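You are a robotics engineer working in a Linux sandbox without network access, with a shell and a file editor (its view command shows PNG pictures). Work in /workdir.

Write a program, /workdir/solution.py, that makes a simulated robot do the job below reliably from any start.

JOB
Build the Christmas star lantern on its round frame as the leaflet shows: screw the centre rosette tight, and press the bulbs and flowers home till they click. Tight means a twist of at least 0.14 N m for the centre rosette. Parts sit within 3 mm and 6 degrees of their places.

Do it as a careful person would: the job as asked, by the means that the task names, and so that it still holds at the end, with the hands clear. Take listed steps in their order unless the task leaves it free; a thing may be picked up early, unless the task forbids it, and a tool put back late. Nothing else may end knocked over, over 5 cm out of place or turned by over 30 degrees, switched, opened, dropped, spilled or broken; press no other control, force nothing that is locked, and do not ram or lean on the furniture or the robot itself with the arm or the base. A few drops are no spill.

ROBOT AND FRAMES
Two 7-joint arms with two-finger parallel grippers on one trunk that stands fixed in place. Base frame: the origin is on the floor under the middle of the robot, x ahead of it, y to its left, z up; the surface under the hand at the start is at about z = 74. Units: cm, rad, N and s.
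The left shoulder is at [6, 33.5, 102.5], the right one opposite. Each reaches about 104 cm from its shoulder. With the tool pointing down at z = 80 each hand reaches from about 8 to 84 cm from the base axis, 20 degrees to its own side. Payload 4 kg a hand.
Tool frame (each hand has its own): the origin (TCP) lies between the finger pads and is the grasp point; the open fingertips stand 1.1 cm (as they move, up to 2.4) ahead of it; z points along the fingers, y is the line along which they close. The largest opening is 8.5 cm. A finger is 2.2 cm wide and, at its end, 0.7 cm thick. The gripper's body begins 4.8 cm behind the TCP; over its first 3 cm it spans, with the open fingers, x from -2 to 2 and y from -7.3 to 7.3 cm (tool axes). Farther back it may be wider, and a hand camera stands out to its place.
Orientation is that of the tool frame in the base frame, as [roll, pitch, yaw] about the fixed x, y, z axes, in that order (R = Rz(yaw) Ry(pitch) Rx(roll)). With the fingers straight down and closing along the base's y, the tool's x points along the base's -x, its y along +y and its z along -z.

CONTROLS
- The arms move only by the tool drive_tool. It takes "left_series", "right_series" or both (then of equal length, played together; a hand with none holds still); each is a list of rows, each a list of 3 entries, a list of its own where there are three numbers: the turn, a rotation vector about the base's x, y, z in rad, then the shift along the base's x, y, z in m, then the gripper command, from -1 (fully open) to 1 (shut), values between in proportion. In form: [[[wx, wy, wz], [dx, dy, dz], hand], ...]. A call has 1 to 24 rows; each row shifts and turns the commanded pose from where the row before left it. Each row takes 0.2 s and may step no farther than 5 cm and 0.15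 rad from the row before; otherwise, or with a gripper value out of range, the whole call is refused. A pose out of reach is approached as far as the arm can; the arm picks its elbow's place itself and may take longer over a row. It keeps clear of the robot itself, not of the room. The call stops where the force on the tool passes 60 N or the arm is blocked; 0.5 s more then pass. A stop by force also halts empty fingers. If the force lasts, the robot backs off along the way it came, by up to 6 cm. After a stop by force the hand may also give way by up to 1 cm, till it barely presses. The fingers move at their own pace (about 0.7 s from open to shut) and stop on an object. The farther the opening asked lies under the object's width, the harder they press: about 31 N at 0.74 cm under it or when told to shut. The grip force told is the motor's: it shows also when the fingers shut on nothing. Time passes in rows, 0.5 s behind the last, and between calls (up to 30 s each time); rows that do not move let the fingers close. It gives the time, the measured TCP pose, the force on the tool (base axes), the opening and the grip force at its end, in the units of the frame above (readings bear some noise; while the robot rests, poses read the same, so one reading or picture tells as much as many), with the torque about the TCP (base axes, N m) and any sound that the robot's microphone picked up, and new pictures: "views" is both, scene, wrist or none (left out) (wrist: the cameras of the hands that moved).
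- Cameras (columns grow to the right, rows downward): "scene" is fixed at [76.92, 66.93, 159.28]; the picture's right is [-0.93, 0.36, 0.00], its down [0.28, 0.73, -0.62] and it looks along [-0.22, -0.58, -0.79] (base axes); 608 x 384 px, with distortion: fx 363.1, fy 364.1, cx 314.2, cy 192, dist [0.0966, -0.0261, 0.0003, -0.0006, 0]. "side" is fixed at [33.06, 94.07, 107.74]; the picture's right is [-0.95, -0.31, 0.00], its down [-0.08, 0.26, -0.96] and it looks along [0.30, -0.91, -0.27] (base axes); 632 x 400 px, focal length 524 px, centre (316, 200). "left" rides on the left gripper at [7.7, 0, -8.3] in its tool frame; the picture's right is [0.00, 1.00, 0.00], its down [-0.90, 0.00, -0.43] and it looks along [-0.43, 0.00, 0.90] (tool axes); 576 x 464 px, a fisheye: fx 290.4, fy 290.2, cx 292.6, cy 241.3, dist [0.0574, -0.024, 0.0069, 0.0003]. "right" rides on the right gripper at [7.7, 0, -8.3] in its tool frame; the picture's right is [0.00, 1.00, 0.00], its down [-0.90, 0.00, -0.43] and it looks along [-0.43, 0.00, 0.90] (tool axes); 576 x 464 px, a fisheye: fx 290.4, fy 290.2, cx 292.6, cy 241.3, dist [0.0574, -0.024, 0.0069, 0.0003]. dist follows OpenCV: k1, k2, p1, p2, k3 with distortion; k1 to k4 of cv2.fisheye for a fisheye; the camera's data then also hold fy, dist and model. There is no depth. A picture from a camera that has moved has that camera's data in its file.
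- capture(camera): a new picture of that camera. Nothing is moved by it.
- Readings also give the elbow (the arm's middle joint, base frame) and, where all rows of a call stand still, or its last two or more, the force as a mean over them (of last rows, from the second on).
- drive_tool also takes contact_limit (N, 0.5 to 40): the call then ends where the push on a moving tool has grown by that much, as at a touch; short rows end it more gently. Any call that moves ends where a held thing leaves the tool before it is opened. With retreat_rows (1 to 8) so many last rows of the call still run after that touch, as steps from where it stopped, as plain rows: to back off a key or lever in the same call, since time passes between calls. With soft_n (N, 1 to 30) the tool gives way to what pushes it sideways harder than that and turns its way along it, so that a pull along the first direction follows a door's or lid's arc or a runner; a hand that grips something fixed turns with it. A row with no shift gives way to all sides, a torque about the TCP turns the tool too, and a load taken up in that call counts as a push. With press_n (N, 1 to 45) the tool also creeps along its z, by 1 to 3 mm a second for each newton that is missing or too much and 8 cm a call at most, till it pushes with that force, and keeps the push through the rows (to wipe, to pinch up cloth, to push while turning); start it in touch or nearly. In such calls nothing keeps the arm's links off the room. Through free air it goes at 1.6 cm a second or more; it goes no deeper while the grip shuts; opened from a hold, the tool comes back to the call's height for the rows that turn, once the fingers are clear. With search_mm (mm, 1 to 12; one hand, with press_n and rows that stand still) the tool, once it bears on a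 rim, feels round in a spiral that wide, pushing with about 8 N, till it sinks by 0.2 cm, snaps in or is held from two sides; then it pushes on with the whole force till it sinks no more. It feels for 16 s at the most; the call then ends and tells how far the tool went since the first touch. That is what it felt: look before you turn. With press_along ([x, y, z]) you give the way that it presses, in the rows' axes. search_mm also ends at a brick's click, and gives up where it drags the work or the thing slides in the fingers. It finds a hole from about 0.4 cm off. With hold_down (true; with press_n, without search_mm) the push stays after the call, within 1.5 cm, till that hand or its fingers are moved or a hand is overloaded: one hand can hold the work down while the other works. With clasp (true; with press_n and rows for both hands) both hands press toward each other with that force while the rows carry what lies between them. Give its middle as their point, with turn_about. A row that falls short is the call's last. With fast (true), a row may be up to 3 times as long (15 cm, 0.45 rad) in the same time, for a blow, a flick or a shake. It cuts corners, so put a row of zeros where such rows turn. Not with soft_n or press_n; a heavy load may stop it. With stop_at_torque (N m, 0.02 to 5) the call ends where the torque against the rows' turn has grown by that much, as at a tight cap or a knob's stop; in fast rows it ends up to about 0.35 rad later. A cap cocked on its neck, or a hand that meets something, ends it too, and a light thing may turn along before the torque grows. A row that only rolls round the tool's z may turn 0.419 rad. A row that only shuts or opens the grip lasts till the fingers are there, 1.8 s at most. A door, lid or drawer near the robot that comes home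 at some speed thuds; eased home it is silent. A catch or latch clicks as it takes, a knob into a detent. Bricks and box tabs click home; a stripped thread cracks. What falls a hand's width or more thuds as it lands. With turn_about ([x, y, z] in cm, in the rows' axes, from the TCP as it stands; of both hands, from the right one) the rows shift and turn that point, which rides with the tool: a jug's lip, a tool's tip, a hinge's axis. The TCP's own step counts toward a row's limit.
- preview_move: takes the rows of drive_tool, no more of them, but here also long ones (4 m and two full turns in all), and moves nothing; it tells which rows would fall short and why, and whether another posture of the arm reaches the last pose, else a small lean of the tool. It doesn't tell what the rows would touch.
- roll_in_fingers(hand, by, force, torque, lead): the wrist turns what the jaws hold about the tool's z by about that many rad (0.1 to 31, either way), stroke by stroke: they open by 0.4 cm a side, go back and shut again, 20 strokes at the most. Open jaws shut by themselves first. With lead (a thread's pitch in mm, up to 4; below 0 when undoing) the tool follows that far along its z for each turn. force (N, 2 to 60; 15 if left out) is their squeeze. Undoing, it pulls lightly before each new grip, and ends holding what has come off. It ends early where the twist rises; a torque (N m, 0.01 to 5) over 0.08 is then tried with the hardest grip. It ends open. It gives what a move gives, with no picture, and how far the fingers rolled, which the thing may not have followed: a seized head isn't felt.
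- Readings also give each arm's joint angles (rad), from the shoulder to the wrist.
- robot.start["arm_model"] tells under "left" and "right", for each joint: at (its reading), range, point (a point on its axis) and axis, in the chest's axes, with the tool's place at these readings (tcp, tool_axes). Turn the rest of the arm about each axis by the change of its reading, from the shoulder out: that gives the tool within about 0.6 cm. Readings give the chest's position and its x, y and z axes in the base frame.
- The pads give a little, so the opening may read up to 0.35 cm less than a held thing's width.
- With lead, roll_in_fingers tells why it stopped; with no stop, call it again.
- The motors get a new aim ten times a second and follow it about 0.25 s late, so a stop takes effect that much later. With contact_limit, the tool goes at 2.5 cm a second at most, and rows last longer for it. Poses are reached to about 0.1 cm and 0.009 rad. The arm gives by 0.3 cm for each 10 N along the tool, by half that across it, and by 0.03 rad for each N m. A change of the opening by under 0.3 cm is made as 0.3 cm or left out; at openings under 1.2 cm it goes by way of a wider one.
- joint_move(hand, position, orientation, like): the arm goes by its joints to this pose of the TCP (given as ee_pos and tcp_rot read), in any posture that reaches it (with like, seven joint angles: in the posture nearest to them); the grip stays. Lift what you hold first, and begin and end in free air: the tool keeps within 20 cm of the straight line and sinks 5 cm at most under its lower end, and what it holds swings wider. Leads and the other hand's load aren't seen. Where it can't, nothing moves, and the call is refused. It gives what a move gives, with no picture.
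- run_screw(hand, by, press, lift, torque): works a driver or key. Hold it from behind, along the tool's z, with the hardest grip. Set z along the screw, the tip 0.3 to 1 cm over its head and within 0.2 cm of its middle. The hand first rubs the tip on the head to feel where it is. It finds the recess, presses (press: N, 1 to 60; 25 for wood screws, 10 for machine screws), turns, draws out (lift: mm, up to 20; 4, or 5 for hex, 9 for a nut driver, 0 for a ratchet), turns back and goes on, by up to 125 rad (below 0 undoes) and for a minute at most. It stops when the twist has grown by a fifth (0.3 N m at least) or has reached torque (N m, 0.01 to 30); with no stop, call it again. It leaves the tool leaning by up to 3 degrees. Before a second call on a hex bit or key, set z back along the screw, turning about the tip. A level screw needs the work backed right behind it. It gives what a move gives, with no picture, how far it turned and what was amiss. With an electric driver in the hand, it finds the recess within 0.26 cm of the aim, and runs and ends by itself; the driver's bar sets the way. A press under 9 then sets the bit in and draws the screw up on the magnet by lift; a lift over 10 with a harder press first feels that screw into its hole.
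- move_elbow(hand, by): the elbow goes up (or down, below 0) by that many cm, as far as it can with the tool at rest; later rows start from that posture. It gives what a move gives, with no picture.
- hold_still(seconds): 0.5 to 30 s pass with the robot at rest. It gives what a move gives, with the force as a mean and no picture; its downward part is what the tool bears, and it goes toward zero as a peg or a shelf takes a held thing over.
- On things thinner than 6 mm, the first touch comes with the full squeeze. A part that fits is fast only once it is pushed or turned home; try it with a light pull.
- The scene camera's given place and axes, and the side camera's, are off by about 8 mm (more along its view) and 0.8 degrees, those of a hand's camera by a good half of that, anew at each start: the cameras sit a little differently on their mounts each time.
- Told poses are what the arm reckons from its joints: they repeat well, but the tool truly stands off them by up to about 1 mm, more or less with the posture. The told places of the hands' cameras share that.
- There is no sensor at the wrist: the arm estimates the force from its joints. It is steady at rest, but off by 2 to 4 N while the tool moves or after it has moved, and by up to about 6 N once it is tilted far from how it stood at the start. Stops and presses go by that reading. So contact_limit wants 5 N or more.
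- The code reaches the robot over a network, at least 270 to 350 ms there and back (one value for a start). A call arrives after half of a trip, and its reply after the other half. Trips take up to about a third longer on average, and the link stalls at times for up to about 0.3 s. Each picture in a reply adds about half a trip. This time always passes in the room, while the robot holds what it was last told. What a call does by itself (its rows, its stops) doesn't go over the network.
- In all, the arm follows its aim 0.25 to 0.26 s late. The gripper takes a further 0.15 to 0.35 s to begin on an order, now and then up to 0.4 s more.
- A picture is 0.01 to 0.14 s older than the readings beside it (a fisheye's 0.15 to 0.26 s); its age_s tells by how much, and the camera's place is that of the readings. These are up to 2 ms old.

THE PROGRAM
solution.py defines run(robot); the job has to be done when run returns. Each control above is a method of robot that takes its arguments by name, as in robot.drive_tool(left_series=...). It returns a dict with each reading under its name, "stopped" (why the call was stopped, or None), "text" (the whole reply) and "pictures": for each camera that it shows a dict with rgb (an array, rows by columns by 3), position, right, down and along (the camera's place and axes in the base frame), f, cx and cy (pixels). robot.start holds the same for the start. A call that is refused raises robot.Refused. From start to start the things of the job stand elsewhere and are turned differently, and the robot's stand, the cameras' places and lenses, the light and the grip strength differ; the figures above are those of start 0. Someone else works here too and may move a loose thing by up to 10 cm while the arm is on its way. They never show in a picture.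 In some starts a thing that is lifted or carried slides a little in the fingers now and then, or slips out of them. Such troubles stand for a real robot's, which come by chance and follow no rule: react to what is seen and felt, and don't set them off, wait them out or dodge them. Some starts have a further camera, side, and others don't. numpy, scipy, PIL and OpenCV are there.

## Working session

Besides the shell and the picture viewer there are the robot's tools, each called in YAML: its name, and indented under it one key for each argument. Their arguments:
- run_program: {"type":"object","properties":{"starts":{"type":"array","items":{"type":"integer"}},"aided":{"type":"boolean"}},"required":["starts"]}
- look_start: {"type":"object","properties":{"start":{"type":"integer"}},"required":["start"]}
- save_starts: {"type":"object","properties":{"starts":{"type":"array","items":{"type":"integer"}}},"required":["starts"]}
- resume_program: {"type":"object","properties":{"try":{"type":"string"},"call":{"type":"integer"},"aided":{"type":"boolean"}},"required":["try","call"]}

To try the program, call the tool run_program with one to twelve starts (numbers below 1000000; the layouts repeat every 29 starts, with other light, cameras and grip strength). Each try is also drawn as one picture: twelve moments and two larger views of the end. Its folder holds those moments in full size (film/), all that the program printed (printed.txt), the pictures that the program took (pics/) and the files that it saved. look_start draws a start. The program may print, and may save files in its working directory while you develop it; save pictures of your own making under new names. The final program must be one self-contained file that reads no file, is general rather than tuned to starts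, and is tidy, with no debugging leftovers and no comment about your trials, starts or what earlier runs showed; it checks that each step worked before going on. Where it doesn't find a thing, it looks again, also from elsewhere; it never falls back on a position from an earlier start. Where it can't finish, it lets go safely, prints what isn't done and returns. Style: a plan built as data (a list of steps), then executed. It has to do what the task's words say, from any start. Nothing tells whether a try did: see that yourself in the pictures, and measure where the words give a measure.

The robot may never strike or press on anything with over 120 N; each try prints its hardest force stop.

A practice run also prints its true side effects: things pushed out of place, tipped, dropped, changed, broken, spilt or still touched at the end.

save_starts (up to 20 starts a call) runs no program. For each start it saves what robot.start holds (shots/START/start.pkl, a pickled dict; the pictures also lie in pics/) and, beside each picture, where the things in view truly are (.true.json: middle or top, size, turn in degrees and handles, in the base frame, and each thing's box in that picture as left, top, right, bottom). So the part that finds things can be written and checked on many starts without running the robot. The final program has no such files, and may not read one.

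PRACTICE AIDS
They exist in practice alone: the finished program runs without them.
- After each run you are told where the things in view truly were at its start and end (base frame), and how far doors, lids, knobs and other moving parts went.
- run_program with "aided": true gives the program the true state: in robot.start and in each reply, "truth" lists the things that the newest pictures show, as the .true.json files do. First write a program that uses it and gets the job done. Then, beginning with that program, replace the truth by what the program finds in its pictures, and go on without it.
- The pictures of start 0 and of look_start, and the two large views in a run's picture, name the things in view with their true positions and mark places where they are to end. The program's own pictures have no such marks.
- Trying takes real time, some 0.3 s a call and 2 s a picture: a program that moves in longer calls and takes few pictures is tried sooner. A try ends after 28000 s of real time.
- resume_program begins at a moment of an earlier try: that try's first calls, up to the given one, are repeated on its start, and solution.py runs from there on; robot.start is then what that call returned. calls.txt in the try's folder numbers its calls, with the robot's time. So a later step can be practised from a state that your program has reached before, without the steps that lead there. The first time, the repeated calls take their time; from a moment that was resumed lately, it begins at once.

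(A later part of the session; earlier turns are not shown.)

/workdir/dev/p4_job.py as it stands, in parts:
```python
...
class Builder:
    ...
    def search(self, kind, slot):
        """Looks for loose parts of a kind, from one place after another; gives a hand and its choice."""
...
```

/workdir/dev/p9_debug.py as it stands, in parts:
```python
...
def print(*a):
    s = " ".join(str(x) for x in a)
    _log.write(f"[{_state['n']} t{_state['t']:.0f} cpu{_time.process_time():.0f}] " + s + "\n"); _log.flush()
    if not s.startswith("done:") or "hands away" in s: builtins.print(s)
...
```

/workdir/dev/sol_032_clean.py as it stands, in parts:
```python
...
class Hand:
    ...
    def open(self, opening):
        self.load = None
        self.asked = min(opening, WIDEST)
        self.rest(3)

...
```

View /workdir/dev/m1.png

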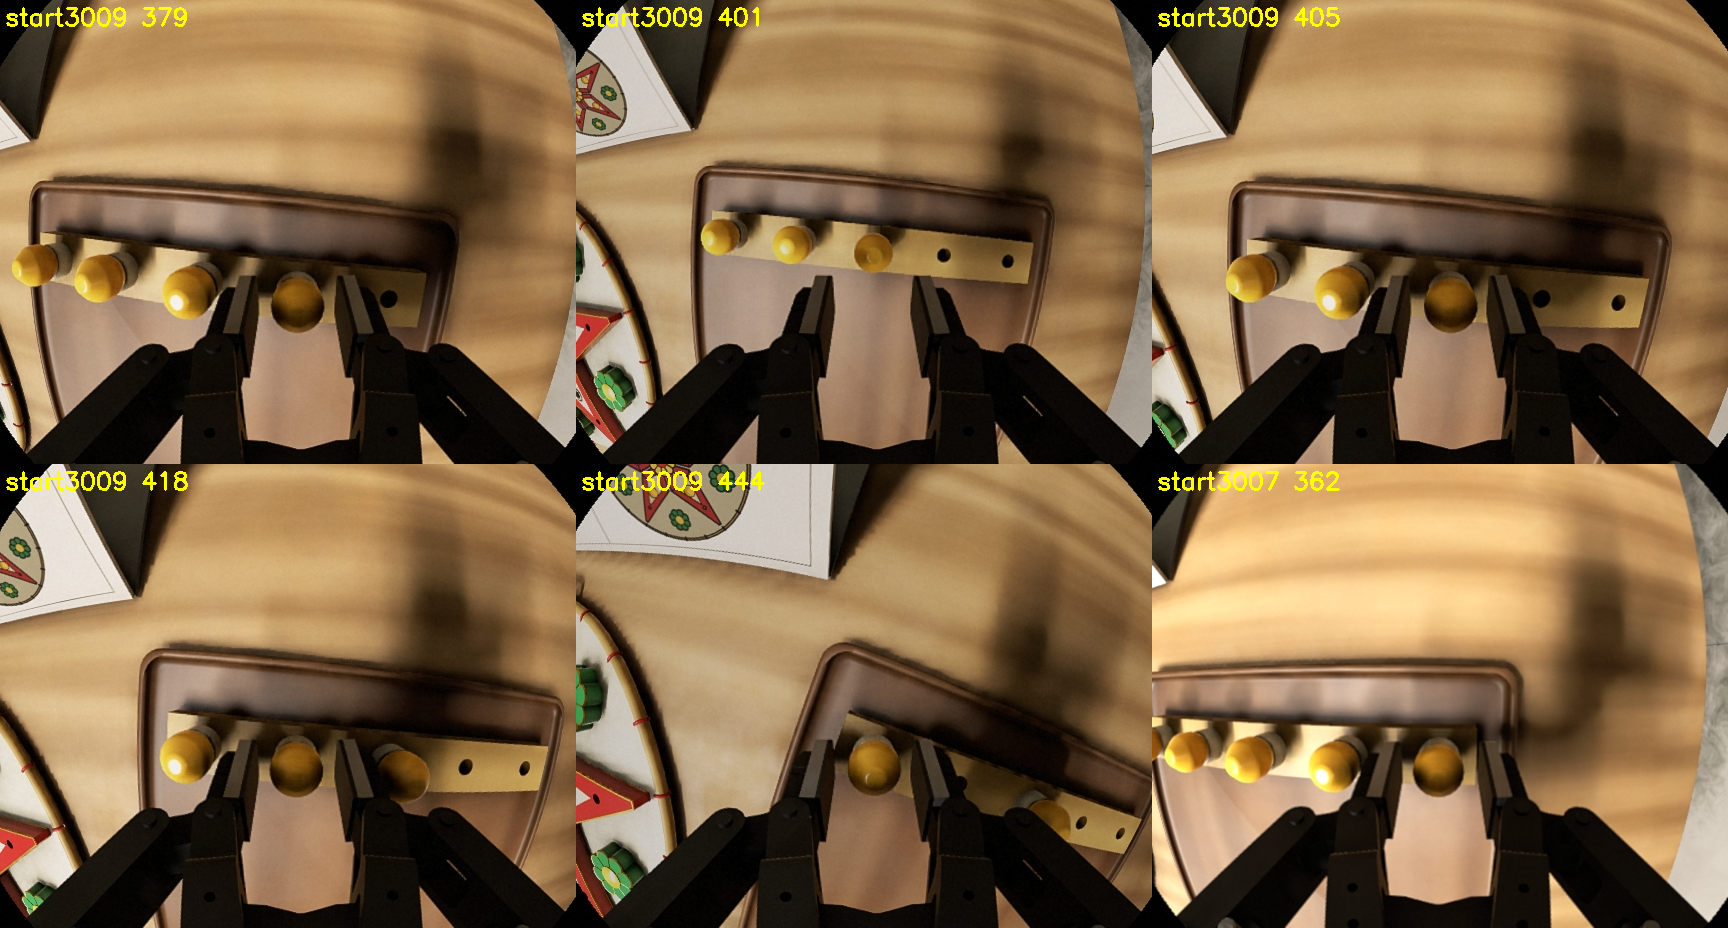

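```bash
cd /workdir && cat dev/p1_vision.py
```

```text
"""Builds the star lantern: five points, the centre rosette, five flowers and five bulbs.

Lengths are in cm and angles in degrees. A pose is a 4 x 4 matrix in the base frame. Every part
has its origin in the middle of its foot, on the axis of the hole or stem that it is fitted by.
"""
import re
from collections import Counter
from contextlib import suppress
from dataclasses import dataclass, replace
from functools import lru_cache

import cv2
import numpy as np
from scipy import ndimage
from scipy.optimize import least_squares
from scipy.spatial import ConvexHull
from scipy.spatial.transform import Rotation

# ---------------------------------------------------------------- geometry

UP = np.array([0.0, 0.0, 1.0])


def toward(angle):
    """Level unit vector(s) at an angle from the base's x."""
    a = np.radians(angle)
    return np.stack([np.cos(a), np.sin(a), np.zeros_like(a)], -1)


def bearing(v):
    return float(np.degrees(np.arctan2(v[1], v[0])))


def wrap(angle, period=360.0):
    return (angle + period / 2) % period - period / 2


def pose(place=(0, 0, 0), yaw=0.0, pitch=0.0):
    T = np.eye(4)
    T[:3, :3] = Rotation.from_euler("yz", [pitch, yaw], degrees=True).as_matrix()
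    T[:3, 3] = place
    return T


def nudged(T, change):
    """T, shifted by change[:3] and turned about its origin by the rotation vector change[3:]."""
    T = T.copy()
    T[:3, :3] = Rotation.from_rotvec(change[3:], degrees=True).as_matrix() @ T[:3, :3]
    T[:3, 3] += change[:3]
    return T


def shifted(T, shift):
    return nudged(T, np.r_[shift, 0, 0, 0])


def carry(T, points):
    return np.asarray(points, float) @ T[:3, :3].T + T[:3, 3]


def yaw_of(T):
    return bearing(T[:3, 0])


def lean_of(T):
    return float(np.degrees(np.arccos(np.clip(T[2, 2], -1, 1))))


def apart(A, B):
    """Level distance between two poses."""
    return float(np.linalg.norm(A[:2, 3] - B[:2, 3]))


def crossing(eyes, points):
    """The point nearest to the rays from some eyes through a point each."""
    across = [np.eye(3) - np.outer(ray, ray) / (ray @ ray) for ray in np.subtract(points, eyes)]
    return np.linalg.solve(sum(across), sum(A @ eye for A, eye in zip(across, eyes)))


def circle(radius, z, x=0.0, n=24):
    return radius * toward(np.arange(n) * 360 / n) + [x, 0, z]


def lathe(*profile):
    """Points on a body of revolution, given as (radius, height) pairs."""
    return np.vstack([circle(radius, z) for radius, z in profile])


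def mirrored(z, *half):
    """Polygon that is symmetric about x, from the corners of its left half."""
    corners = list(half) + [(x, -y) for x, y in half[::-1] if y]
    return np.array([(x, y, z) for x, y in corners], float)


def petals(count, outer, tip, z):
    """Scalloped outline with a round petal of radius tip on the x axis."""
    arc = tip * toward(np.linspace(-60, 60, 7)) + [outer - tip, 0, z]
    return np.vstack([carry(pose(yaw=360 * k / count), arc) for k in range(count)])


def spaced(corners, step):
    """Evenly spaced points along a closed line, and the line's direction at each."""
    loop = np.vstack([corners, corners[:1]])
    run = np.r_[0, np.cumsum(np.linalg.norm(np.diff(loop, axis=0), axis=1))]
    n = max(12, int(run[-1] / step))
    at = (np.arange(n) + 0.5) * run[-1] / n

    def point(s):
        return np.stack([np.interp(s % run[-1], run, loop[:, k]) for k in range(3)], -1)

    along = point(at + 0.05) - point(at - 0.05)
    return point(at), along / np.linalg.norm(along, axis=1, keepdims=True)


# ---------------------------------------------------------------- pictures

# Weights on red, green, blue and amber that are high inside a patch and fall off across its edge.
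YELLOW = (1.0, 0.0, -1.0, 0.0)
GOLD = (0.0, 1.0, -1.0, 0.0)
RED = (1.0, -1.0, 0.0, 0.0)
GREEN = (-1.0, 1.0, 0.0, 0.0)
PALE = (0.0, 0.5, 0.5, 0.0)
DARK = (-0.33, -0.34, -0.33, 0.0)
AMBER = (0.5, 0.0, -0.5, 1.0)


def tone(rgb, light, weights):
    """The weighted colour as a share of the light there; amber stays the same even in deep shade."""
    amber = 0.5 * (rgb[..., 1] - rgb[..., 2]) / (rgb[..., 1] + rgb[..., 2] + 12)
    weights = np.asarray(weights)
    return np.sum(rgb * weights[..., :3], -1) / (light + 20) + amber * weights[..., 3]


@dataclass
class Patch:
    """A coloured patch of a thing: a flat outline, or the silhouette of a convex solid."""
    points: np.ndarray
    colour: tuple
    solid: bool = False
    step: float = 0.2

    def moved(self, T):
        return replace(self, points=carry(T, self.points))


class View:
    """A hand camera's picture, with the camera's place corrected for how it sits on its mount."""

    def __init__(self, picture, mount):
        self.picture = picture
        self.rgb = cv2.GaussianBlur(np.asarray(picture["rgb"], np.float32), (0, 0), 0.7)
        self.focal = np.array([picture["f"], picture["fy"]])
        self.centre = np.array([picture["cx"], picture["cy"]])
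        self.clear = np.ones(self.rgb.shape[:2], np.uint8)
        self.set_mount(mount)

    def set_mount(self, mount):
        told = np.array([self.picture[k] for k in ("right", "down", "along")], float).T
        self.eye = self.picture["position"] + told @ mount[:3]
        self.axes = told @ Rotation.from_rotvec(mount[3:], degrees=True).as_matrix()

    def project(self, points):
        d = (points - self.eye) @ self.axes
        radius = np.hypot(d[..., 0], d[..., 1]) + 1e-9
        angle = np.minimum(np.arctan2(radius, d[..., 2]), 1.6)
        bent = angle * np.polyval([*self.picture["dist"][::-1], 1.0], angle ** 2)
        return d[..., :2] * (bent / radius)[..., None] * self.focal + self.centre

    def hide(self, solid):
        """Marks what a convex solid covers as not to be used."""
        hull = cv2.convexHull(self.project(solid).astype(np.int32))
        cv2.fillConvexPoly(self.clear, hull, 0)

    def sample(self, pixels):
        """Colours at a grid of pixels, and whether each shows the scene."""
        u, v = pixels.astype(np.float32).transpose(2, 0, 1)
        seen = cv2.remap(self.clear, u, v, cv2.INTER_NEAREST) > 0
        seen &= np.linalg.norm((pixels - self.centre) / self.focal, axis=-1) < 1.08
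        return cv2.remap(self.rgb, u, v, cv2.INTER_LINEAR), seen

    def from_above(self, centre, half, cell):
        """The level plane through centre as a map: its points, their colours, which are seen."""
        steps = np.arange(-half, half + cell / 2, cell)
        points = np.stack(np.broadcast_arrays(steps[:, None], steps[None, :], 0.0), -1) + centre
        return (points, *self.sample(self.project(points)))

    def outline(self, patch):
        """Points along a patch's edge as seen from here, and the outward normals in the picture."""
        corners = patch.points
        if patch.solid:
            rays = corners - self.eye
            ahead = rays.mean(0) / np.linalg.norm(rays.mean(0))
            across = np.linalg.svd(ahead[None])[2][1:]
            flat = rays @ across.T / (rays @ ahead)[:, None]
            corners = corners[cv2.convexHull(flat.astype(np.float32), returnPoints=False)[:, 0]]
        points, along = spaced(corners, patch.step)
        pixels = self.project(points)
        normals = (self.project(points + 0.02 * along) - pixels)[:, ::-1] * [1, -1]
        normals /= np.linalg.norm(normals, axis=1, keepdims=True) + 1e-9
        return points, normals * np.sign(np.sum((pixels - pixels.mean(0)) * normals))


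class Edges:
    """How strongly a view shows the expected edge at and beside each point of some patches."""

    def __init__(self, view, patches, reach):
        outlines = [view.outline(patch) for patch in patches]
        self.view = view
        self.points = np.vstack([points for points, _ in outlines])
        self.normals = np.vstack([normals for _, normals in outlines])
        self.owner = np.repeat(np.arange(len(patches)), [len(points) for points, _ in outlines])
        self.pixels = view.project(self.points)
        self.offsets = np.arange(-reach, reach + 0.25, 0.5)
        wider = np.arange(-reach - 1, reach + 1.25, 0.5)
        rgb, seen = view.sample(self.pixels[:, None] + wider[:, None] * self.normals[:, None])
        colours = np.array([patch.colour for patch in patches])[self.owner, None]
        light = ndimage.uniform_filter1d(rgb.max(2), 17, axis=1, mode="nearest")[:, 2:-2]
        fall = tone(rgb[:, :-4], light, colours) - tone(rgb[:, 4:], light, colours)
        self.strength = fall * (seen[:, :-4] & seen[:, 4:])
        self.seen = seen[:, len(wider) // 2]

    def nearest(self, spread):
        """Offset of the best edge near each point, in pixels, and its weight from 0 to 1."""
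        s = self.strength
        peak = np.zeros(s.shape, bool)
        peak[:, 1:-1] = (s[:, 1:-1] >= s[:, :-2]) & (s[:, 1:-1] > s[:, 2:])
        best = np.argmax(peak * s * np.exp(-0.5 * (self.offsets / spread) ** 2), axis=1)
        rows, k = np.arange(len(s)), np.clip(best, 1, s.shape[1] - 2)
        left, top, right = s[rows, k - 1], s[rows, k], s[rows, k + 1]
        fine = np.clip(0.25 * (right - left) / np.maximum(2 * top - left - right, 1e-6), -0.25, 0.25)
        return self.offsets[k] + fine, np.clip((top - 0.03) / 0.08, 0, 1) * peak[rows, best]

    def slopes(self, origin):
        """How far each point moves along its normal for each of the six changes of a pose."""
        arms = self.points - origin
        moves = [np.broadcast_to(axis, arms.shape) for axis in np.eye(3)]
        moves += [np.radians(np.cross(axis, arms)) for axis in np.eye(3)]
        return np.stack([np.sum((self.view.project(self.points + 0.01 * move) - self.pixels)
                                * self.normals, 1) / 0.01 for move in moves], 1)

    def votes(self, shifts):
        """Mean edge strength for each row of shifts along the normals."""
        k = np.clip(np.rint((shifts - self.offsets[0]) * 2).astype(int), 0, len(self.offsets) - 1)
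        return np.clip(self.strength, -0.05, 0.2)[np.arange(len(self.points)), k].mean(1)


@dataclass
class Match:
    """A pose fitted to pictures, and how well the last of them bears it out."""
    pose: np.ndarray
    support: float  # share of the outline in view that lies on an edge
    seen: float  # share of the outline that is in view
    shares: np.ndarray  # for each patch, the share of its outline that lies on an edge
    marks: tuple  # the points that lie on an edge (thing's axes), the edge's pixels and normals


def glance(view, patches, T):
    """A quick, rough score for a thing lying near the pose T."""
    edges = Edges(view, [patch.moved(T) for patch in patches], 3)
    return np.clip(edges.strength.max(1), 0, 0.25).mean()


def fit(views, patches, guess, slack, search=0.0, twist=0.0):
    """Fits a thing's patches to one or more views.

    slack says how far each of the six pose values may be expected to stray from the guess;
    search (cm) and twist (degrees) span a level search in the last view that is made first.
    """
    T = guess
    if search:
        scale = views[-1].focal[0] / np.linalg.norm(T[:3, 3] - views[-1].eye)
        edges = Edges(views[-1], [p.moved(T) for p in patches], np.ceil(1.5 * search * scale) + 6)
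        steps = np.linspace(-search, search, 2 * int(np.clip(search * scale / 1.5, 2, 10)) + 1)
        turns = np.linspace(-twist, twist, 2 * int(np.ceil(twist / 2)) + 1)
        changes = np.stack(np.meshgrid(steps, steps, 0, 0, 0, turns), -1).reshape(-1, 6)
        T = nudged(T, changes[np.argmax(edges.votes(changes @ edges.slopes(T[:3, 3]).T))])
    prior = np.diag(np.r_[1 / np.maximum(slack, 1e-4), 2.0] ** 2)
    for spread in (5.0, 3.5, 2.5, 2.0, 2.0):
        placed = [patch.moved(T) for patch in patches]
        edges = [Edges(view, placed, np.ceil(2 * spread)) for view in views]
        offset, weight = np.hstack([e.nearest(spread) for e in edges])
        # A seventh value lets all edges swell or shrink together, as blur and glare make them.
        slopes = np.c_[np.vstack([e.slopes(T[:3, 3]) for e in edges]), np.ones(len(offset))]
        turned = Rotation.from_matrix(T[:3, :3] @ guess[:3, :3].T).as_rotvec(degrees=True)
        strayed = np.r_[T[:3, 3] - guess[:3, 3], turned, 0]
        change = np.zeros(7)
        for _ in range(4):
            w = 0.25 * weight / (1 + ((offset - slopes @ change) / (0.4 * spread)) ** 2)
            change = np.linalg.solve(slopes.T @ (slopes * w[:, None]) + prior,
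                                     slopes.T @ (w * offset) - prior @ strayed)
        before, T = T, nudged(T, change[:6])
    last, n = edges[-1], len(edges[-1].points)
    on = ((weight > 0.3) & (np.abs(offset - slopes @ change) < 1.3))[-n:]
    marks = (carry(np.linalg.inv(before), last.points[on]),
             (last.pixels + offset[-n:, None] * last.normals)[on], last.normals[on])
    return Match(T, on.sum() / max(last.seen.sum(), 1), last.seen.mean(),
                 np.bincount(last.owner, on) / np.bincount(last.owner), marks)


def ring_mean(values, seen, inner, outer, cell):
    """For each cell of a map, the mean over a ring around it and the share of the ring in view."""
    n = int(np.ceil(outer / cell))
    radius = cell * np.hypot(*np.mgrid[-n:n + 1, -n:n + 1])
    ring = ((radius >= inner) & (radius <= outer)).astype(np.float32)
    total, share = (cv2.filter2D(np.float32(v), -1, ring / ring.sum(), borderType=cv2.BORDER_CONSTANT)
                    for v in (values * seen, seen))
    return total / np.maximum(share, 1e-3), share


def peaks(score, least, gap, most):
    """The cells of a map at its highest peaks; gap is in cells."""
    cells = zip(*np.nonzero((score == ndimage.maximum_filter(score, 2 * gap + 1)) & (score > least)))
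    return sorted(cells, key=lambda at: -score[at])[:most]
```

```bash
cd /workdir && cat dev/p2_things.py
```

```text
# ---------------------------------------------------------------- the lantern kit

FRAME_HEIGHT = 1.4  # the frame's face above the table
FRAME_RADIUS = 14.8
TRAY_HEIGHT = 0.6
SOCKET_RING, PIN_RING, PEG_RING = 6.6, 10.2, 10.8
THICKNESS = 1.6  # of a star point


@dataclass(eq=False)
class Kind:
    """What one kind of part looks like, how it is held and where it goes on the frame."""
    name: str
    hand: str
    patches: list  # the first is the round heart by which the part is spotted
    heart: tuple  # its radius and height
    vivid: float  # the least tone of its colour
    body: np.ndarray  # convex hull
    period: float  # the turn after which it looks the same; 0 if it is round
    waists: tuple  # where along its x the pads may lie and how wide it is there, the best first
    middle: float  # the height at which the fingers' middle line crosses the waist
    low: float  # the fingers' lowest corner above its foot
    turns: np.ndarray  # headings of the tool, from its x, with which the pads lie well
    tilts: tuple  # leans of the tool with which it may be held, the best first
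    ring: float  # its seats: distance from the frame's middle, first bearing, height of the foot
    first: float
    seat: float
    post: float  # its foot above the seat when it just meets the post or socket
    travel: float  # what is left of that once it has slid on freely
    count: int = 5
    clicks: bool = False
    spin: float = None  # how it is turned on the frame, unless it points outward
    stands: float = TRAY_HEIGHT  # its foot above the table, where it is laid out
    carried: float = 6.0  # its foot above the table, to pass over all that is there by then

    def place(self, slot):
        """Its pose on the frame, in the frame's axes."""
        angle = self.first + 72.0 * slot
        return pose(self.ring * toward(angle) + self.seat * UP, angle if self.spin is None else self.spin)


def point_face(z):
    return spaced(mirrored(z, (7.3, 0.27), (-2.2, 2.92), (-4.92, 0.97)), 0.5)[0]


POINT = Kind(
    "star point", "left",
    [Patch(circle(0.78, THICKNESS), DARK, step=0.15),
     Patch(circle(0.32, THICKNESS, PIN_RING - SOCKET_RING), DARK, step=0.15),
     Patch(mirrored(THICKNESS, (3.11, 0), (-1.77, 1.73), (-3.93, 0)), PALE, step=0.25),
     Patch(mirrored(THICKNESS, (7.21, 0.18), (-2.18, 2.78), (-4.83, 0.88)), RED, step=0.4)],
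    heart=(0.8, THICKNESS), vivid=-0.6, body=np.vstack([point_face(0), point_face(THICKNESS)]), period=360,
    waists=((1.1, 4.7), (0.2, 5.2), (2.4, 3.95), (-0.5, 5.55), (3.7, 3.25), (-2.2, 5.85)),
    middle=1.0, low=0.35, turns=np.array([0, 180]), tilts=(15, 22, 30, 5),
    ring=SOCKET_RING, first=0, seat=0.0, post=THICKNESS, travel=0.0)
ROSETTE = Kind(
    "centre rosette", "right",
    [Patch(circle(1.13, 2.02), RED, step=0.12), Patch(petals(10, 2.69, 0.7, 2.0), GOLD)],
    heart=(1.13, 2.0), vivid=0.2, body=lathe((2.7, 0), (2.7, 2.1)), period=36,
    waists=((0, 5.3),), middle=1.3, low=0.4, turns=np.arange(0, 360, 18), tilts=(20, 27, 34, 10),
    ring=0.0, first=0, seat=THICKNESS, post=1.2, travel=0.4, count=1)
FLOWER = Kind(
    "flower", "right",
    [Patch(circle(0.94, 1.56), YELLOW, step=0.12), Patch(petals(8, 2.07, 0.64, 1.55), GREEN)],
    heart=(0.95, 1.55), vivid=0.2, body=lathe((2.2, 0), (2.2, 1.8)), period=45,
    waists=((0, 4.3),), middle=1.0, low=0.35, turns=np.arange(22.5, 360, 45), tilts=(22, 28, 34, 12),
    ring=PEG_RING, first=36, seat=0.0, post=0.75, travel=0.15, clicks=True, spin=22.5)
BULB = Kind(
    "bulb", "right",
    [Patch(lathe((0.75, 2.1), (1.0, 3.15), (0.78, 3.8), (0.4, 4.25), (0.25, 4.5)), AMBER, True, 0.12)],
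    heart=(1.0, 3.1), vivid=0.4, body=lathe((0.3, 0), (0.9, 1.0), (1.05, 3.1), (0.4, 4.5)), period=0,
    waists=((0, 2.0),), middle=2.7, low=1.5, turns=np.arange(0, 360, 15), tilts=(20, 27, 34, 10),
    ring=SOCKET_RING, first=0, seat=0.6, post=1.0, travel=0.15, clicks=True,
    stands=TRAY_HEIGHT + 0.2, carried=7.3)
KINDS = (POINT, ROSETTE, FLOWER, BULB)

RACK = lathe((2.4, 0), (2.4, 1.0))  # the stretch of the rack around one bulb
BOSS = Patch(lathe((1.17, 0), (1.17, 1.4)), YELLOW, True)
PIN = Patch(lathe((0.25, 0), (0.25, 0.72), (0.1, 0.92)) + [PIN_RING - SOCKET_RING, 0, 0], YELLOW, True, 0.15)
PEG = Patch(lathe((0.35, 0), (0.35, 0.55), (0.3, 0.6)), YELLOW, True, 0.15)
SOCKET = Patch(circle(0.43, 1.5), DARK, step=0.12)


def frame_patches(fitted):
    """What there is to see of the frame, given the (kind, slot) pairs that are on it."""
    patches = [replace(ROSETTE.patches[0].moved(ROSETTE.place(0)), step=0.4)
               if (ROSETTE, 0) in fitted else BOSS]
    for slot in range(5):
        arm = replace(POINT.patches[2], step=0.7) if (POINT, slot) in fitted else PIN
        gap = replace(FLOWER.patches[0], step=0.3) if (FLOWER, slot) in fitted else PEG
        patches += [arm.moved(POINT.place(slot)), gap.moved(FLOWER.place(slot))]
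        if (BULB, slot) not in fitted:
            patches.append(SOCKET.moved(POINT.place(slot)))
    return patches


def frame_solids(fitted):
    """Convex pieces of all that stands on the frame, in its axes."""
    solids = [BOSS.points, lathe((0.3, 0), (0.3, 2.8))]
    for slot in range(5):
        solids += [carry(POINT.place(slot), PIN.points), carry(FLOWER.place(slot), PEG.points),
                   carry(POINT.place(slot), lathe((0.75, 0), (0.75, THICKNESS)))]
    return solids + [carry(kind.place(slot), kind.body) for kind, slot in fitted]


def spot_frame(view, table, fitted, about=0.0):
    """Looks for the frame anywhere in a view: first its pale disc, then what stands on it."""
    cell = 0.4
    below = np.r_[view.eye[:2] + 25 * view.axes[:2, 2], table + FRAME_HEIGHT]
    points, rgb, seen = view.from_above(below, 48, cell)
    pale = np.minimum(rgb[..., 2] / (rgb[..., 0] + 10), 1.0)
    inside, share = ring_mean(pale, seen, FRAME_RADIUS - 2.5, FRAME_RADIUS - 0.5, cell)
    outside, _ = ring_mean(pale, seen, FRAME_RADIUS + 0.3, FRAME_RADIUS + 2.3, cell)
    patches = frame_patches(fitted)
    for centre in (points[at] for at in peaks((inside - outside) * share, 0.04, 10, 3)):
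        yaws = sorted(about + np.arange(-36, 36, 3.0), key=lambda a: -glance(view, patches, pose(centre, a)))
        fits = [fit([view], patches, pose(centre, yaw), [2, 2, 1.5, 0, 0, 5], 1.5, 3) for yaw in yaws[:4]]
        match = max(fits, key=lambda m: m.support)
        if match.support > 0.6 and match.seen > 0.4:
            return match
    return None


def convincing(kind, match):
    """Whether a match is surely a part of this kind."""
    return match.seen > 0.6 and (match.support > (0.66 if kind is BULB else 0.58) or match.shares[0] > 0.85)


def still_there(match):
    """Whether a match bears out a part that was seen at that place just before."""
    return match.seen > 0.5 and match.support > 0.3


def turned_to_suit(view, kind, T):
    """The pose T, turned about the part's axis to where the view bears it out best."""
    turns = np.arange(0, kind.period or 1, min(9, kind.period / 6) or 1)
    return max((T @ pose(yaw=turn) for turn in turns), key=lambda A: glance(view, kind.patches, A))


def fit_part(views, kind, guess, level, search=0.0):
    """Fits a part in any pose near a guess. It is taken to be upright, and to have its foot at the
    given level, unless the views speak clearly against that."""
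    turn = 8 if kind.period else 0
    rise = 0.6 if kind.period or len(views) > 1 else 0  # one view of a bulb does not tell its height
    free = fit(views, kind.patches, guess, [1, 1, rise, turn, turn, turn], search, turn / 2)
    if free.support < 0.3:
        return free
    free = fit(views, kind.patches, free.pose, [1, 1, rise, turn, turn, turn])
    heart = kind.heart[1] * UP
    T = pose(carry(free.pose, heart) - heart, yaw_of(free.pose))
    upright = fit(views, kind.patches, T, [1, 1, rise, 0, 0, turn])
    if lean_of(free.pose) > 6.5 and free.support > upright.support + 0.1:
        return free
    drop = level - upright.pose[2, 3]
    if abs(drop) > 0.3:
        return upright
    return fit(views, kind.patches, shifted(upright.pose, drop * UP), [1, 1, 0, 0, 0, turn])


def spot_parts(view, kind, level):
    """The poses of all parts of a kind that a view shows right side up, with their foot near a level."""
    cell, (radius, height) = 0.15, kind.heart
    points, rgb, seen = view.from_above(np.r_[view.eye[:2] + 20 * view.axes[:2, 2], level + height], 26, cell)
    colour = tone(rgb, ring_mean(rgb.max(2), seen, 0, radius + 0.6, cell)[0], kind.patches[0].colour)
    inside, share = ring_mean(colour, seen, 0, radius - 0.15, cell)
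    outside, _ = ring_mean(colour, seen, radius + 0.15, radius + 0.6, cell)
    glare = ring_mean(rgb.min(2), seen, radius + 0.15, radius + 0.6, cell)[0] > 175
    found = []
    for at in peaks((inside - outside) * (share > 0.9) * (inside > kind.vivid), 0.15, 8, 12):
        guess = turned_to_suit(view, kind, pose(points[at] - height * UP))
        match = fit_part([view], kind, guess, level, 0.3)
        whole = match.shares[-1] > 0.5 or kind is FLOWER and glare[at]
        if whole and convincing(kind, match) and all(apart(match.pose, T) > 1.5 for T in found):
            found.append(match.pose)
    return found
```

```bash
cd /workdir && cat dev/p3_arms.py; sed -n 228,252p dev/p4_job.py
```

```text
# ---------------------------------------------------------------- the arms

SHOULDER = np.array([6.0, 33.5, 0.0])  # the left one, from the chest
UPPER_ARM, FOREARM, WRIST = 42.0, 31.5, 31.0  # the last is from the wrist to the TCP
REACH = 70.5  # how far the wrist goes from the shoulder with some room to spare
CAMERA = np.array([7.7, 0.0, -8.3])
GAZE = np.array([-0.27, 0.0, 0.963])  # the middle of what the fingers leave free of the picture
WIDEST = 8.5
SAG = 5.0  # how far the tool may sink in a move by the joints
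FLIP = np.diag([1.0, -1.0, -1.0])


class Setback(Exception):
    """Something did not work out; the step may be tried again."""


class Slip(Setback):
    """The held part has left the fingers."""


def tool_pose(place, heading, tilt, roll=0.0):
    """The camera is on the side of the heading, and the fingers lean that way by the tilt."""
    T = pose(place)
    T[:3, :3] = Rotation.from_euler("xyz", [roll, -tilt, heading], degrees=True).as_matrix() @ FLIP
    return T


def tool_angles(T):
    return Rotation.from_matrix(T[:3, :3] @ FLIP).as_euler("xyz", degrees=True)[::-1] * [1, -1, 1]


def change_from(A, B):
    """The change by which A is nudged to B."""
    return np.r_[B[:3, 3] - A[:3, 3], Rotation.from_matrix(B[:3, :3] @ A[:3, :3].T).as_rotvec(degrees=True)]


def close(A, B, distance, angle):
    change = change_from(A, B)
    return np.linalg.norm(change[:3]) < distance and np.linalg.norm(change[3:]) < angle


def box(xs, ys, zs):
    return np.stack(np.meshgrid(xs, ys, zs), -1).reshape(-1, 3)


def fingertips(opening):
    """How far the fingertips stand ahead of the TCP; they swing on links as they close."""
    return 5.715 * np.sqrt(1 - ((opening - 1) / 11.43) ** 2) - 3.213


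def finger_solids(opening):
    """Convex pieces of the fingers and their links, in the tool's axes."""
    half, tip = opening / 2, fingertips(opening)
    pad = np.vstack([box([-1.15, 1.15], [half, half + 0.8], tip),
                     box([-1.2, 1.2], [half, half + 1.5], tip - 4.0)])
    link = np.vstack([box([-1.4, 1.4], [half, half + 2.7], tip - 4.0), box([-1.9, 1.9], [0.8, 7.3], -7.5)])
    palm = box([-2, 2], [0, 3], [-5.6, -7.5])
    return [solid * [1, side, 1] for solid in (pad, link, palm) for side in (1, -1)]


def finger_points(opening):
    """Points all over the lower parts of the fingers, in the tool's axes."""
    half, tip = opening / 2, fingertips(opening)
    layers = ((0, 0.85), (1.3, 1.05), (2.7, 1.3), (4.0, 2.7))
    return np.vstack([box([-1.1, -0.4, 0.4, 1.1], [-half - thick, -half, half, half + thick], tip - back)
                      for back, thick in layers])


@dataclass
class Load:
    """A part in a hand."""
    kind: Kind
    pose: np.ndarray  # in the tool's axes
    width: float
    opening: float  # to which the fingers go to let it free


class Hand:
    """One arm with its gripper and camera."""

    def __init__(self, robot, side):
        self.robot, self.side = robot, side
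        self.outward = 1 if side == "left" else -1
        self.shoulder = robot.start["chest position"] + SHOULDER * [1, self.outward, 1]
        self.mount = np.zeros(6)
        self.load = None
        self.clicked = False
        self.parked = False
        self.read(robot.start)
        self.aim = self.tool
        self.asked = self.opening

    def read(self, reply):
        self.reply = reply
        self.tool = pose(reply[f"{self.side}_ee_pos"])
        self.tool[:3, :3] = Rotation.from_euler("xyz", reply[f"{self.side}_tcp_rot"]).as_matrix()
        self.opening = reply[f"{self.side}_gripper_width"]
        for sound in re.findall(r"snap|click|pop", "".join(re.findall(r"heard:.*", reply.get("text", "")))):
            self.clicked = sound != "pop"

    @property
    def part(self):
        """Where the held part is."""
        return self.tool @ self.load.pose

    def facing(self, place):
        """The heading from the shoulder to a place."""
        return bearing(place - self.shoulder)

    def angles(self, T, wound=0.0):
        """Heading, tilt and roll, with the heading counted within the wrist's one turn of travel."""
        near = self.facing(T[:3, 3]) + wound
        heading, tilt, roll = tool_angles(T)
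        return np.array([near + wrap(heading - near), tilt, roll])

    def posture(self, T):
        """Rough joint angles for a pose with the elbow up, and how far the wrist is from the shoulder."""
        wrist = T[:3, 3] - WRIST * T[:3, 2] - self.shoulder
        stretch = np.linalg.norm(wrist)
        rise, at_shoulder, at_wrist = np.degrees([np.arcsin(wrist[2] / stretch), *(
            np.arccos(np.clip((stretch ** 2 + a ** 2 - b ** 2) / (2 * stretch * a), -1, 1))
            for a, b in ((UPPER_ARM, FOREARM), (FOREARM, UPPER_ARM)))])
        lean = np.degrees(np.arcsin(T[:3, 2] @ toward(bearing(wrist))))
        turn = wrap(tool_angles(T)[0] - bearing(wrist))
        return np.array([-self.outward * bearing(wrist), 90 - rise - at_shoulder, 0, at_shoulder + at_wrist,
                         0, 90 + rise - at_wrist - lean, -self.outward * turn]), stretch

    def effort(self, T):
        """How awkward a pose is: far off, much turned, or with the wrist straight; infinite out of reach."""
        joints, stretch = self.posture(T)
        _, tilt, roll = tool_angles(T)
        if stretch > REACH or abs(joints[6]) > 155 or joints[5] > 105 or tilt < -15:
            return np.inf
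        return np.sum(np.square([max(stretch - 66, 0) / 4, joints[6] / 80, max(15 - joints[5], 0) / 25, roll / 15]))

    def bringing(self, kind, held, place):
        """The easiest pose of the tool that brings a held part to a place, spun to any like position."""
        spins = np.arange(0, 360, kind.period or 15)
        return min((place @ pose(yaw=spin) @ np.linalg.inv(held) for spin in spins), key=self.effort)

    def lookout(self, spot, distance, turn=0.0, roll=0.0):
        """A pose from which the camera looks about straight down on a spot; None if out of reach."""
        poses = [tool_pose(spot, self.facing(spot) + turn, tilt, roll) for tilt in (20, 25, 15, 30, 10, 35, 40, 50)]
        poses = [shifted(T, -T[:3, :3] @ (CAMERA + distance * GAZE)) for T in poses]
        efforts = [self.effort(T) + 0.05 * rank for rank, T in enumerate(poses)]
        return poses[np.argmin(efforts)] if np.isfinite(min(efforts)) else None

    def look(self):
        view = View(self.robot.capture(camera=self.side)["pictures"][self.side], self.mount)
        for solid in finger_solids(self.opening):
            view.hide(carry(self.tool, solid))
        return view

    def rows(self, moves):
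        command = float(np.clip(1 - 2 * self.asked / WIDEST, -1, 1))
        return [[turn.tolist(), shift.tolist(), command] for turn, shift in moves]

    def take_in(self, reply):
        """Reads the reply to a move, and checks that a held part is still there."""
        self.read(reply)
        self.parked = False
        if reply["stopped"]:
            self.aim = self.tool
        if self.load and ("left the tool" in (reply["stopped"] or "") or self.opening < 0.4 * self.load.width):
            raise Slip(f"the {self.load.kind.name} slipped from the fingers")

    def drive(self, moves, **options):
        """Plays (turn, shift) rows; tells whether they all ran."""
        rows = self.rows(moves)
        for first in range(0, len(rows), 24):
            self.take_in(self.robot.drive_tool(**{f"{self.side}_series": rows[first:first + 24]}, **options))
            if self.reply["stopped"]:
                return False
        return True

    def rest(self, rows, **options):
        return self.drive([(np.zeros(3), np.zeros(3))] * rows, **options)

    def path(self, goals, step):
        """Rows that lead through some poses and then stand still."""
        joints = np.degrees(self.reply[f"{self.side}_joint angles"])
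        here, angles, moves = self.aim, self.angles(self.aim, -self.outward * (joints[4] + joints[6])), []
        for goal in goals:
            start, shift, turn = here[:3, 3], goal[:3, 3] - here[:3, 3], self.angles(goal) - angles
            n = int(np.ceil(max(np.linalg.norm(shift) / step, np.abs(turn).sum() / 8) - 1e-6))
            for share in np.linspace(0, 1, n + 1)[1:]:
                there = tool_pose(start + share * shift, *(angles + share * turn))
                change = change_from(here, there)
                moves.append((np.radians(change[3:]), change[:3] / 100))
                here = there
            angles = angles + turn
        return moves + [(np.zeros(3), np.zeros(3))]

    def arrive(self, goal):
        """Checks that a move got there. The arm lags its aim a little, so the aim is only drawn toward it."""
        if self.reply["stopped"] or not close(self.tool, goal, 0.6, 3):
            self.aim = self.tool
            raise Setback(f"the {self.side} arm fell short ({self.reply['stopped'] or 'out of reach'})")
        self.aim = nudged(goal, 0.5 * change_from(goal, self.tool))

    def go(self, *goals):
        """Moves through free air, in straight lines."""
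        self.drive(self.path(goals, 4.0))
        self.arrive(goals[-1])

    def swing(self, goal, height):
        """Goes to a pose by the joints, at least so high; this also puts the arm into a fresh posture."""
        start, end = (shifted(T, max(height - T[2, 3], 0) * UP) for T in (self.aim, goal))
        if start[2, 3] > self.aim[2, 3] + 0.5:
            self.go(start)
        try:
            self.take_in(self.robot.joint_move(
                hand=self.side, position=end[:3, 3].tolist(), like=np.radians(self.posture(end)[0]).tolist(),
                orientation=Rotation.from_matrix(end[:3, :3]).as_euler("xyz").tolist()))
        except self.robot.Refused:
            self.go(end)
        self.arrive(end)
        if end[2, 3] > goal[2, 3]:
            self.go(goal)

    def travel(self, goal, height):
        """Goes across to a pose at least so high: in straight lines, unless the posture is in the way."""
        way = [shifted(T, max(height - T[2, 3], 0) * UP) for T in (self.aim, goal)] + [goal]
        rows = self.rows(self.path(way, 4.0))
        if len(rows) > 24 or "fall short" in self.robot.preview_move(**{f"{self.side}_series": rows})["text"]:
            self.swing(goal, height + SAG)
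        else:
            self.go(*way)

    def rise(self, by):
        """Goes straight up. After a press the arm's aim lies deeper than the tool, so it is taken anew."""
        self.drive(self.path([shifted(self.aim, by * UP)], 3.0))
        self.aim = self.tool

    def feel(self, goal, step=0.4):
        """Moves slowly to a pose or till it touches something; tells whether it got there."""
        if self.drive(self.path([goal], step), contact_limit=8):
            self.aim = goal
        return not self.reply["stopped"]

    def press(self, force, **options):
        """Pushes straight down."""
        self.rest(8, press_n=force, press_along=[0, 0, -1], **options)
        self.aim = self.tool

    def roll(self, torque, pitch):
        """Screws by up to a turn, stroke by stroke; tells whether the twist rose to the torque."""
        self.take_in(self.robot.roll_in_fingers(hand=self.side, by=2 * np.pi, force=15, torque=torque, lead=pitch))
        self.aim, self.asked = self.tool, self.opening
        return "twist" in (self.reply["stopped"] or "")

    def twist(self, torque, force):
        """Turns slowly clockwise while it pushes down; tells whether it met the torque."""
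        before = self.tool  #D
        self.drive([(np.radians(-1.0) * UP, np.zeros(3))] * 24, press_n=force, stop_at_torque=torque)
        self.aim = self.tool
        note("twisted", self.tool, by=change_from(before, self.tool), hand=self)
        return "torque" in (self.reply["stopped"] or "")

    def open(self, opening):
        self.load = None
        self.asked = min(opening, WIDEST)
        self.rest(3)

    def shut(self):
        self.asked = 0.0
        self.rest(3)

                if cost + extra < best.cost:
                    there = hand.bringing(kind, np.linalg.inv(grip.tool), place)
                    total = cost + extra + hand.effort(there) + crowding(carry(there, fingers), around)
                    if total < best.cost:
                        best = Choice(total, part, around, grip, aside)
        return best

    def search(self, kind, slot):
        """Looks for loose parts of a kind, from one place after another; gives a hand and its choice."""
        for side in sorted(self.hands, key=lambda name: name != kind.hand):
            hand = self.use(side)
            spots = [self.frame[:3, 3] + [ahead, out * hand.outward, 0] for ahead, out in LOOKOUTS]
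            for spot in spots if self.lead is None else [self.lead] + spots:
                view = self.look_at(hand, [*spot[:2], self.table], 26)
                if view is None:
                    continue
                self.check_frame(hand, view)
                loose = self.loose_parts(view)
                choices = [self.choose(hand, kind, slot, part, self.around(loose[:k] + loose[k + 1:]))
                           for k, (found, part) in enumerate(loose) if found is kind]
                note("spotted " + " ".join(f"{k.name[:6]}{_fmt(T[:3, 3])}l{lean_of(T):.0f}" for k, T in loose if k is kind), cost=[c.cost for c in choices], others=len(loose) - len(choices))
                choices = [choice for choice in choices if choice.grip]
                if choices:
                    # A part that has dropped onto the frame is in the way there, so it comes first.
                    return hand, min(choices, key=lambda c: (apart(c.part, self.frame) > FRAME_RADIUS, c.cost))
```

```bash
cd /workdir && cat > /tmp/st.py <<'E'
import re,glob,numpy as np,collections
S=collections.defaultdict(list)
for f in sorted(glob.glob('runs/03[3-9]*/log.txt')):
    for l in open(f):
        m=re.search(r'\] (last|near|sits|held) \[\s*(\S+)\s+(\S+)\s+(\S+)\s*\].*support=(\S+) seen=(\S+) shares=\[([^\]]*)\].*',l)
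        if not m: continue
        n=len(m.group(7).split()); z=float(m.group(4).rstrip(']'))
        kind={4:'point',2:'flower/ros',1:'bulb'}[n]
        if n==2 and m.group(1)=='last' and z>76.5: kind='ros-tighten'
        mv=re.search(r'moved=\[([^\]]*)\]',l)
        d=np.hypot(*[float(x) for x in mv.group(1).split()[:2]]) if mv else 0
        S[m.group(1),kind].append((float(m.group(5)),d,f[5:-8]))
for k,v in sorted(S.items()):
    s=sorted(x[0] for x in v); d=sorted(x[1] for x in v)
    print(k,len(v),'low',s[:10],'moved hi',np.round(d[-5:],2))
E
python /tmp/st.py; grep -h twisted runs/039*/log.txt | cut -c1-250 | head -12; grep -c twisted runs/039*/log.txt
```

```text
('held', 'bulb') 520 low [0.48, 0.48, 0.48, 0.48, 0.48, 0.49, 0.5, 0.51, 0.51, 0.51] moved hi [0.31 0.31 0.32 0.33 0.39]
('held', 'flower/ros') 624 low [0.59, 0.61, 0.61, 0.64, 0.64, 0.64, 0.64, 0.64, 0.65, 0.65] moved hi [0.22 0.22 0.22 0.23 0.26]
('held', 'point') 520 low [0.52, 0.55, 0.56, 0.57, 0.57, 0.59, 0.6, 0.6, 0.6, 0.62] moved hi [0.31 0.32 0.39 0.48 0.49]
('last', 'bulb') 261 low [0.26, 0.41, 0.42, 0.43, 0.43, 0.43, 0.44, 0.45, 0.45, 0.45] moved hi [0.24 0.24 0.24 0.25 0.25]
('last', 'flower/ros') 314 low [0.67, 0.68, 0.69, 0.69, 0.7, 0.7, 0.7, 0.71, 0.73, 0.74] moved hi [0.09 0.09 0.1  0.1  0.18]
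('last', 'point') 268 low [0.05, 0.13, 0.16, 0.64, 0.67, 0.67, 0.68, 0.7, 0.7, 0.71] moved hi [0.15 0.15 1.01 1.12 1.2 ]
('last', 'ros-tighten') 12 low [0.54, 0.57, 0.59, 0.66, 0.66, 0.68, 0.68, 0.74, 0.77, 0.81] moved hi [0.24 0.24 0.26 0.28 0.29]
('near', 'bulb') 522 low [0.76, 0.76, 0.77, 0.79, 0.79, 0.8, 0.8, 0.8, 0.8, 0.81] moved hi [0 0 0 0 0]
('near', 'flower/ros') 636 low [0.0, 0.0, 0.0, 0.07, 0.77, 0.8, 0.82, 0.83, 0.83, 0.83] moved hi [0 0 0 0 0]
('near', 'point') 548 low [0.04, 0.06, 0.08, 0.11, 0.11, 0.62, 0.69, 0.69, 0.7, 0.7] moved hi [0 0 0 0 0]
('sits', 'bulb') 520 low [0.63, 0.71, 0.71, 0.72, 0.73, 0.74, 0.74, 0.74, 0.75, 0.75] moved hi [0 0 0 0 0]
('sits', 'flower/ros') 624 low [0.71, 0.79, 0.79, 0.81, 0.81, 0.81, 0.82, 0.83, 0.83, 0.83] moved hi [0 0 0 0 0]
('sits', 'point') 520 low [0.63, 0.63, 0.63, 0.64, 0.65, 0.65, 0.65, 0.65, 0.65, 0.65] moved hi [0 0 0 0 0]
  [195] twisted [59.58 10.53 79.77] y-42.5 l179.6 by=[ -0.02  -0.04  -0.02  -0.12  -0.19 -19.31] hand=F[-2.8, 1.9, -0.5] w5.21 [-42.5   0.4   0.1] stopped in row 22 (left hand): the torque grew by the amount asked; the commanded pose is now the measu
  [196] twisted [59.59 10.52 79.77] y-42.8 l179.6 by=[ 0.01 -0.01  0.   -0.08  0.08 -0.29] hand=F[-1.9, 1.8, -1.3] w5.21 [-42.8   0.4  -0. ] stopped in row 3 (left hand): the torque grew by the amount asked; the commanded pose is now the measured one
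  [197] twisted [59.61 10.51 79.77] y-43.2 l179.6 by=[ 0.02 -0.01  0.   -0.05  0.05 -0.4 ] hand=F[-1.3, 2.6, -2.6] w5.21 [-43.2   0.4  -0.1] stopped in row 3 (left hand): the torque grew by the amount asked; the commanded pose is now the measured one
  [197] twisted [58.61 10.44 79.81] y-43.0 l179.8 by=[  0.01   0.03  -0.01   0.03  -0.16 -19.25] hand=F[-0.6, -1.1, -0.3] w5.24 [-43.    0.2  -0.1] stopped in row 21 (left hand): the torque grew by the amount asked; the commanded pose is now the meas
  [198] twisted [58.62 10.43 79.81] y-43.1 l179.6 by=[ 0.01 -0.01  0.   -0.12  0.04 -0.12] hand=F[-0.1, -1.1, 0.0] w5.24 [-43.1   0.3  -0.2] stopped in row 3 (left hand): the torque grew by the amount asked; the commanded pose is now the measured one
  [199] twisted [58.63 10.43 79.8 ] y-43.4 l179.5 by=[ 0.01  0.   -0.01 -0.16 -0.01 -0.29] hand=F[-0.2, -1.5, 0.0] w5.24 [-43.4   0.4  -0.3] stopped in row 3 (left hand): the torque grew by the amount asked; the commanded pose is now the measured one
  [207] twisted [69.76  5.6  79.84] y-43.9 l179.5 by=[  0.03   0.03  -0.02   0.18  -0.05 -20.17] hand=F[-0.9, -0.2, 1.2] w5.2 [-43.9   0.5   0.1] stopped in row 23 (left hand): the torque grew by the amount asked; the commanded pose is now the measur
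  [208] twisted [69.76  5.59 79.84] y-44.4 l179.3 by=[ 0.   -0.01  0.   -0.16 -0.16 -0.52] hand=F[-1.2, 0.2, 1.5] w5.2 [-44.4   0.7   0.1] stopped in row 3 (left hand): the torque grew by the amount asked; the commanded pose is now the measured one
  [209] twisted [69.78  5.58 79.83] y-44.8 l179.2 by=[ 0.02 -0.01 -0.01 -0.21  0.05 -0.4 ] hand=F[-0.4, 0.4, 1.9] w5.24 [-44.8   0.8  -0.1] stopped in row 3 (left hand): the torque grew by the amount asked; the commanded pose is now the measured one
  [203] twisted [63.38 -0.48 79.83] y9.4 l179.7 by=[  0.01  -0.01  -0.08   0.35   0.25 -20.4 ] hand=F[1.5, 1.0, 2.2] w5.28 [9.4 0.2 0.2] stopped in row 23 (right hand): the torque grew by the amount asked; the commanded pose is now the measured one
  [204] twisted [63.65 -0.55 79.46] y-7.0 l179.3 by=[  0.27  -0.07  -0.37  -0.17  -0.52 -16.39] hand=F[2.0, 1.4, 0.1] w5.08 [-7.   0.7  0. ] stopped in row 19 (right hand): the torque grew by the amount asked; the commanded pose is now the measured o
  [205] twisted [63.66 -0.55 79.45] y-7.3 l179.3 by=[ 0.01  0.   -0.01  0.01 -0.   -0.29] hand=F[1.5, 1.2, -0.3] w5.12 [-7.3  0.7  0. ] stopped in row 3 (right hand): the torque grew by the amount asked; the commanded pose is now the measured one
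runs/039_start3000/log.txt:3
runs/039_start3001/log.txt:3
runs/039_start3002/log.txt:3
runs/039_start3003/log.txt:3
runs/039_start3004/log.txt:3
runs/039_start3005/log.txt:3
runs/039_start3006/log.txt:3
runs/039_start3007/log.txt:3
runs/039_start3008/log.txt:3
runs/039_start3009/log.txt:3
runs/039_start3010/log.txt:3
runs/039_start3011/log.txt:3
```

```bash
cd /workdir && grep -H "slipped from" runs/*/printed.txt | sed 's/runs\///; s/\/printed.txt//' | cut -c1-140; ls runs | grep -c start; grep -H -i "slid" runs/03*/log.txt | head -5 | cut -c1-200
```

```text
015_start3:lay star point 3: the star point slipped from the fingers
024_start6:lay star point 1: the star point slipped from the fingers
025_start10:lay star point 3: the star point slipped from the fingers
033_start210:lay star point 2: the star point slipped from the fingers
034_start220:set the rosette on its stud: the centre rosette slipped from the fingers
037_start1001:lay star point 3: the star point slipped from the fingers
037_start1002:lay star point 1: the star point slipped from the fingers
037_start226:press flower 1 home: the flower slipped from the fingers
038_start4:lay star point 1: the star point slipped from the fingers
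126
```

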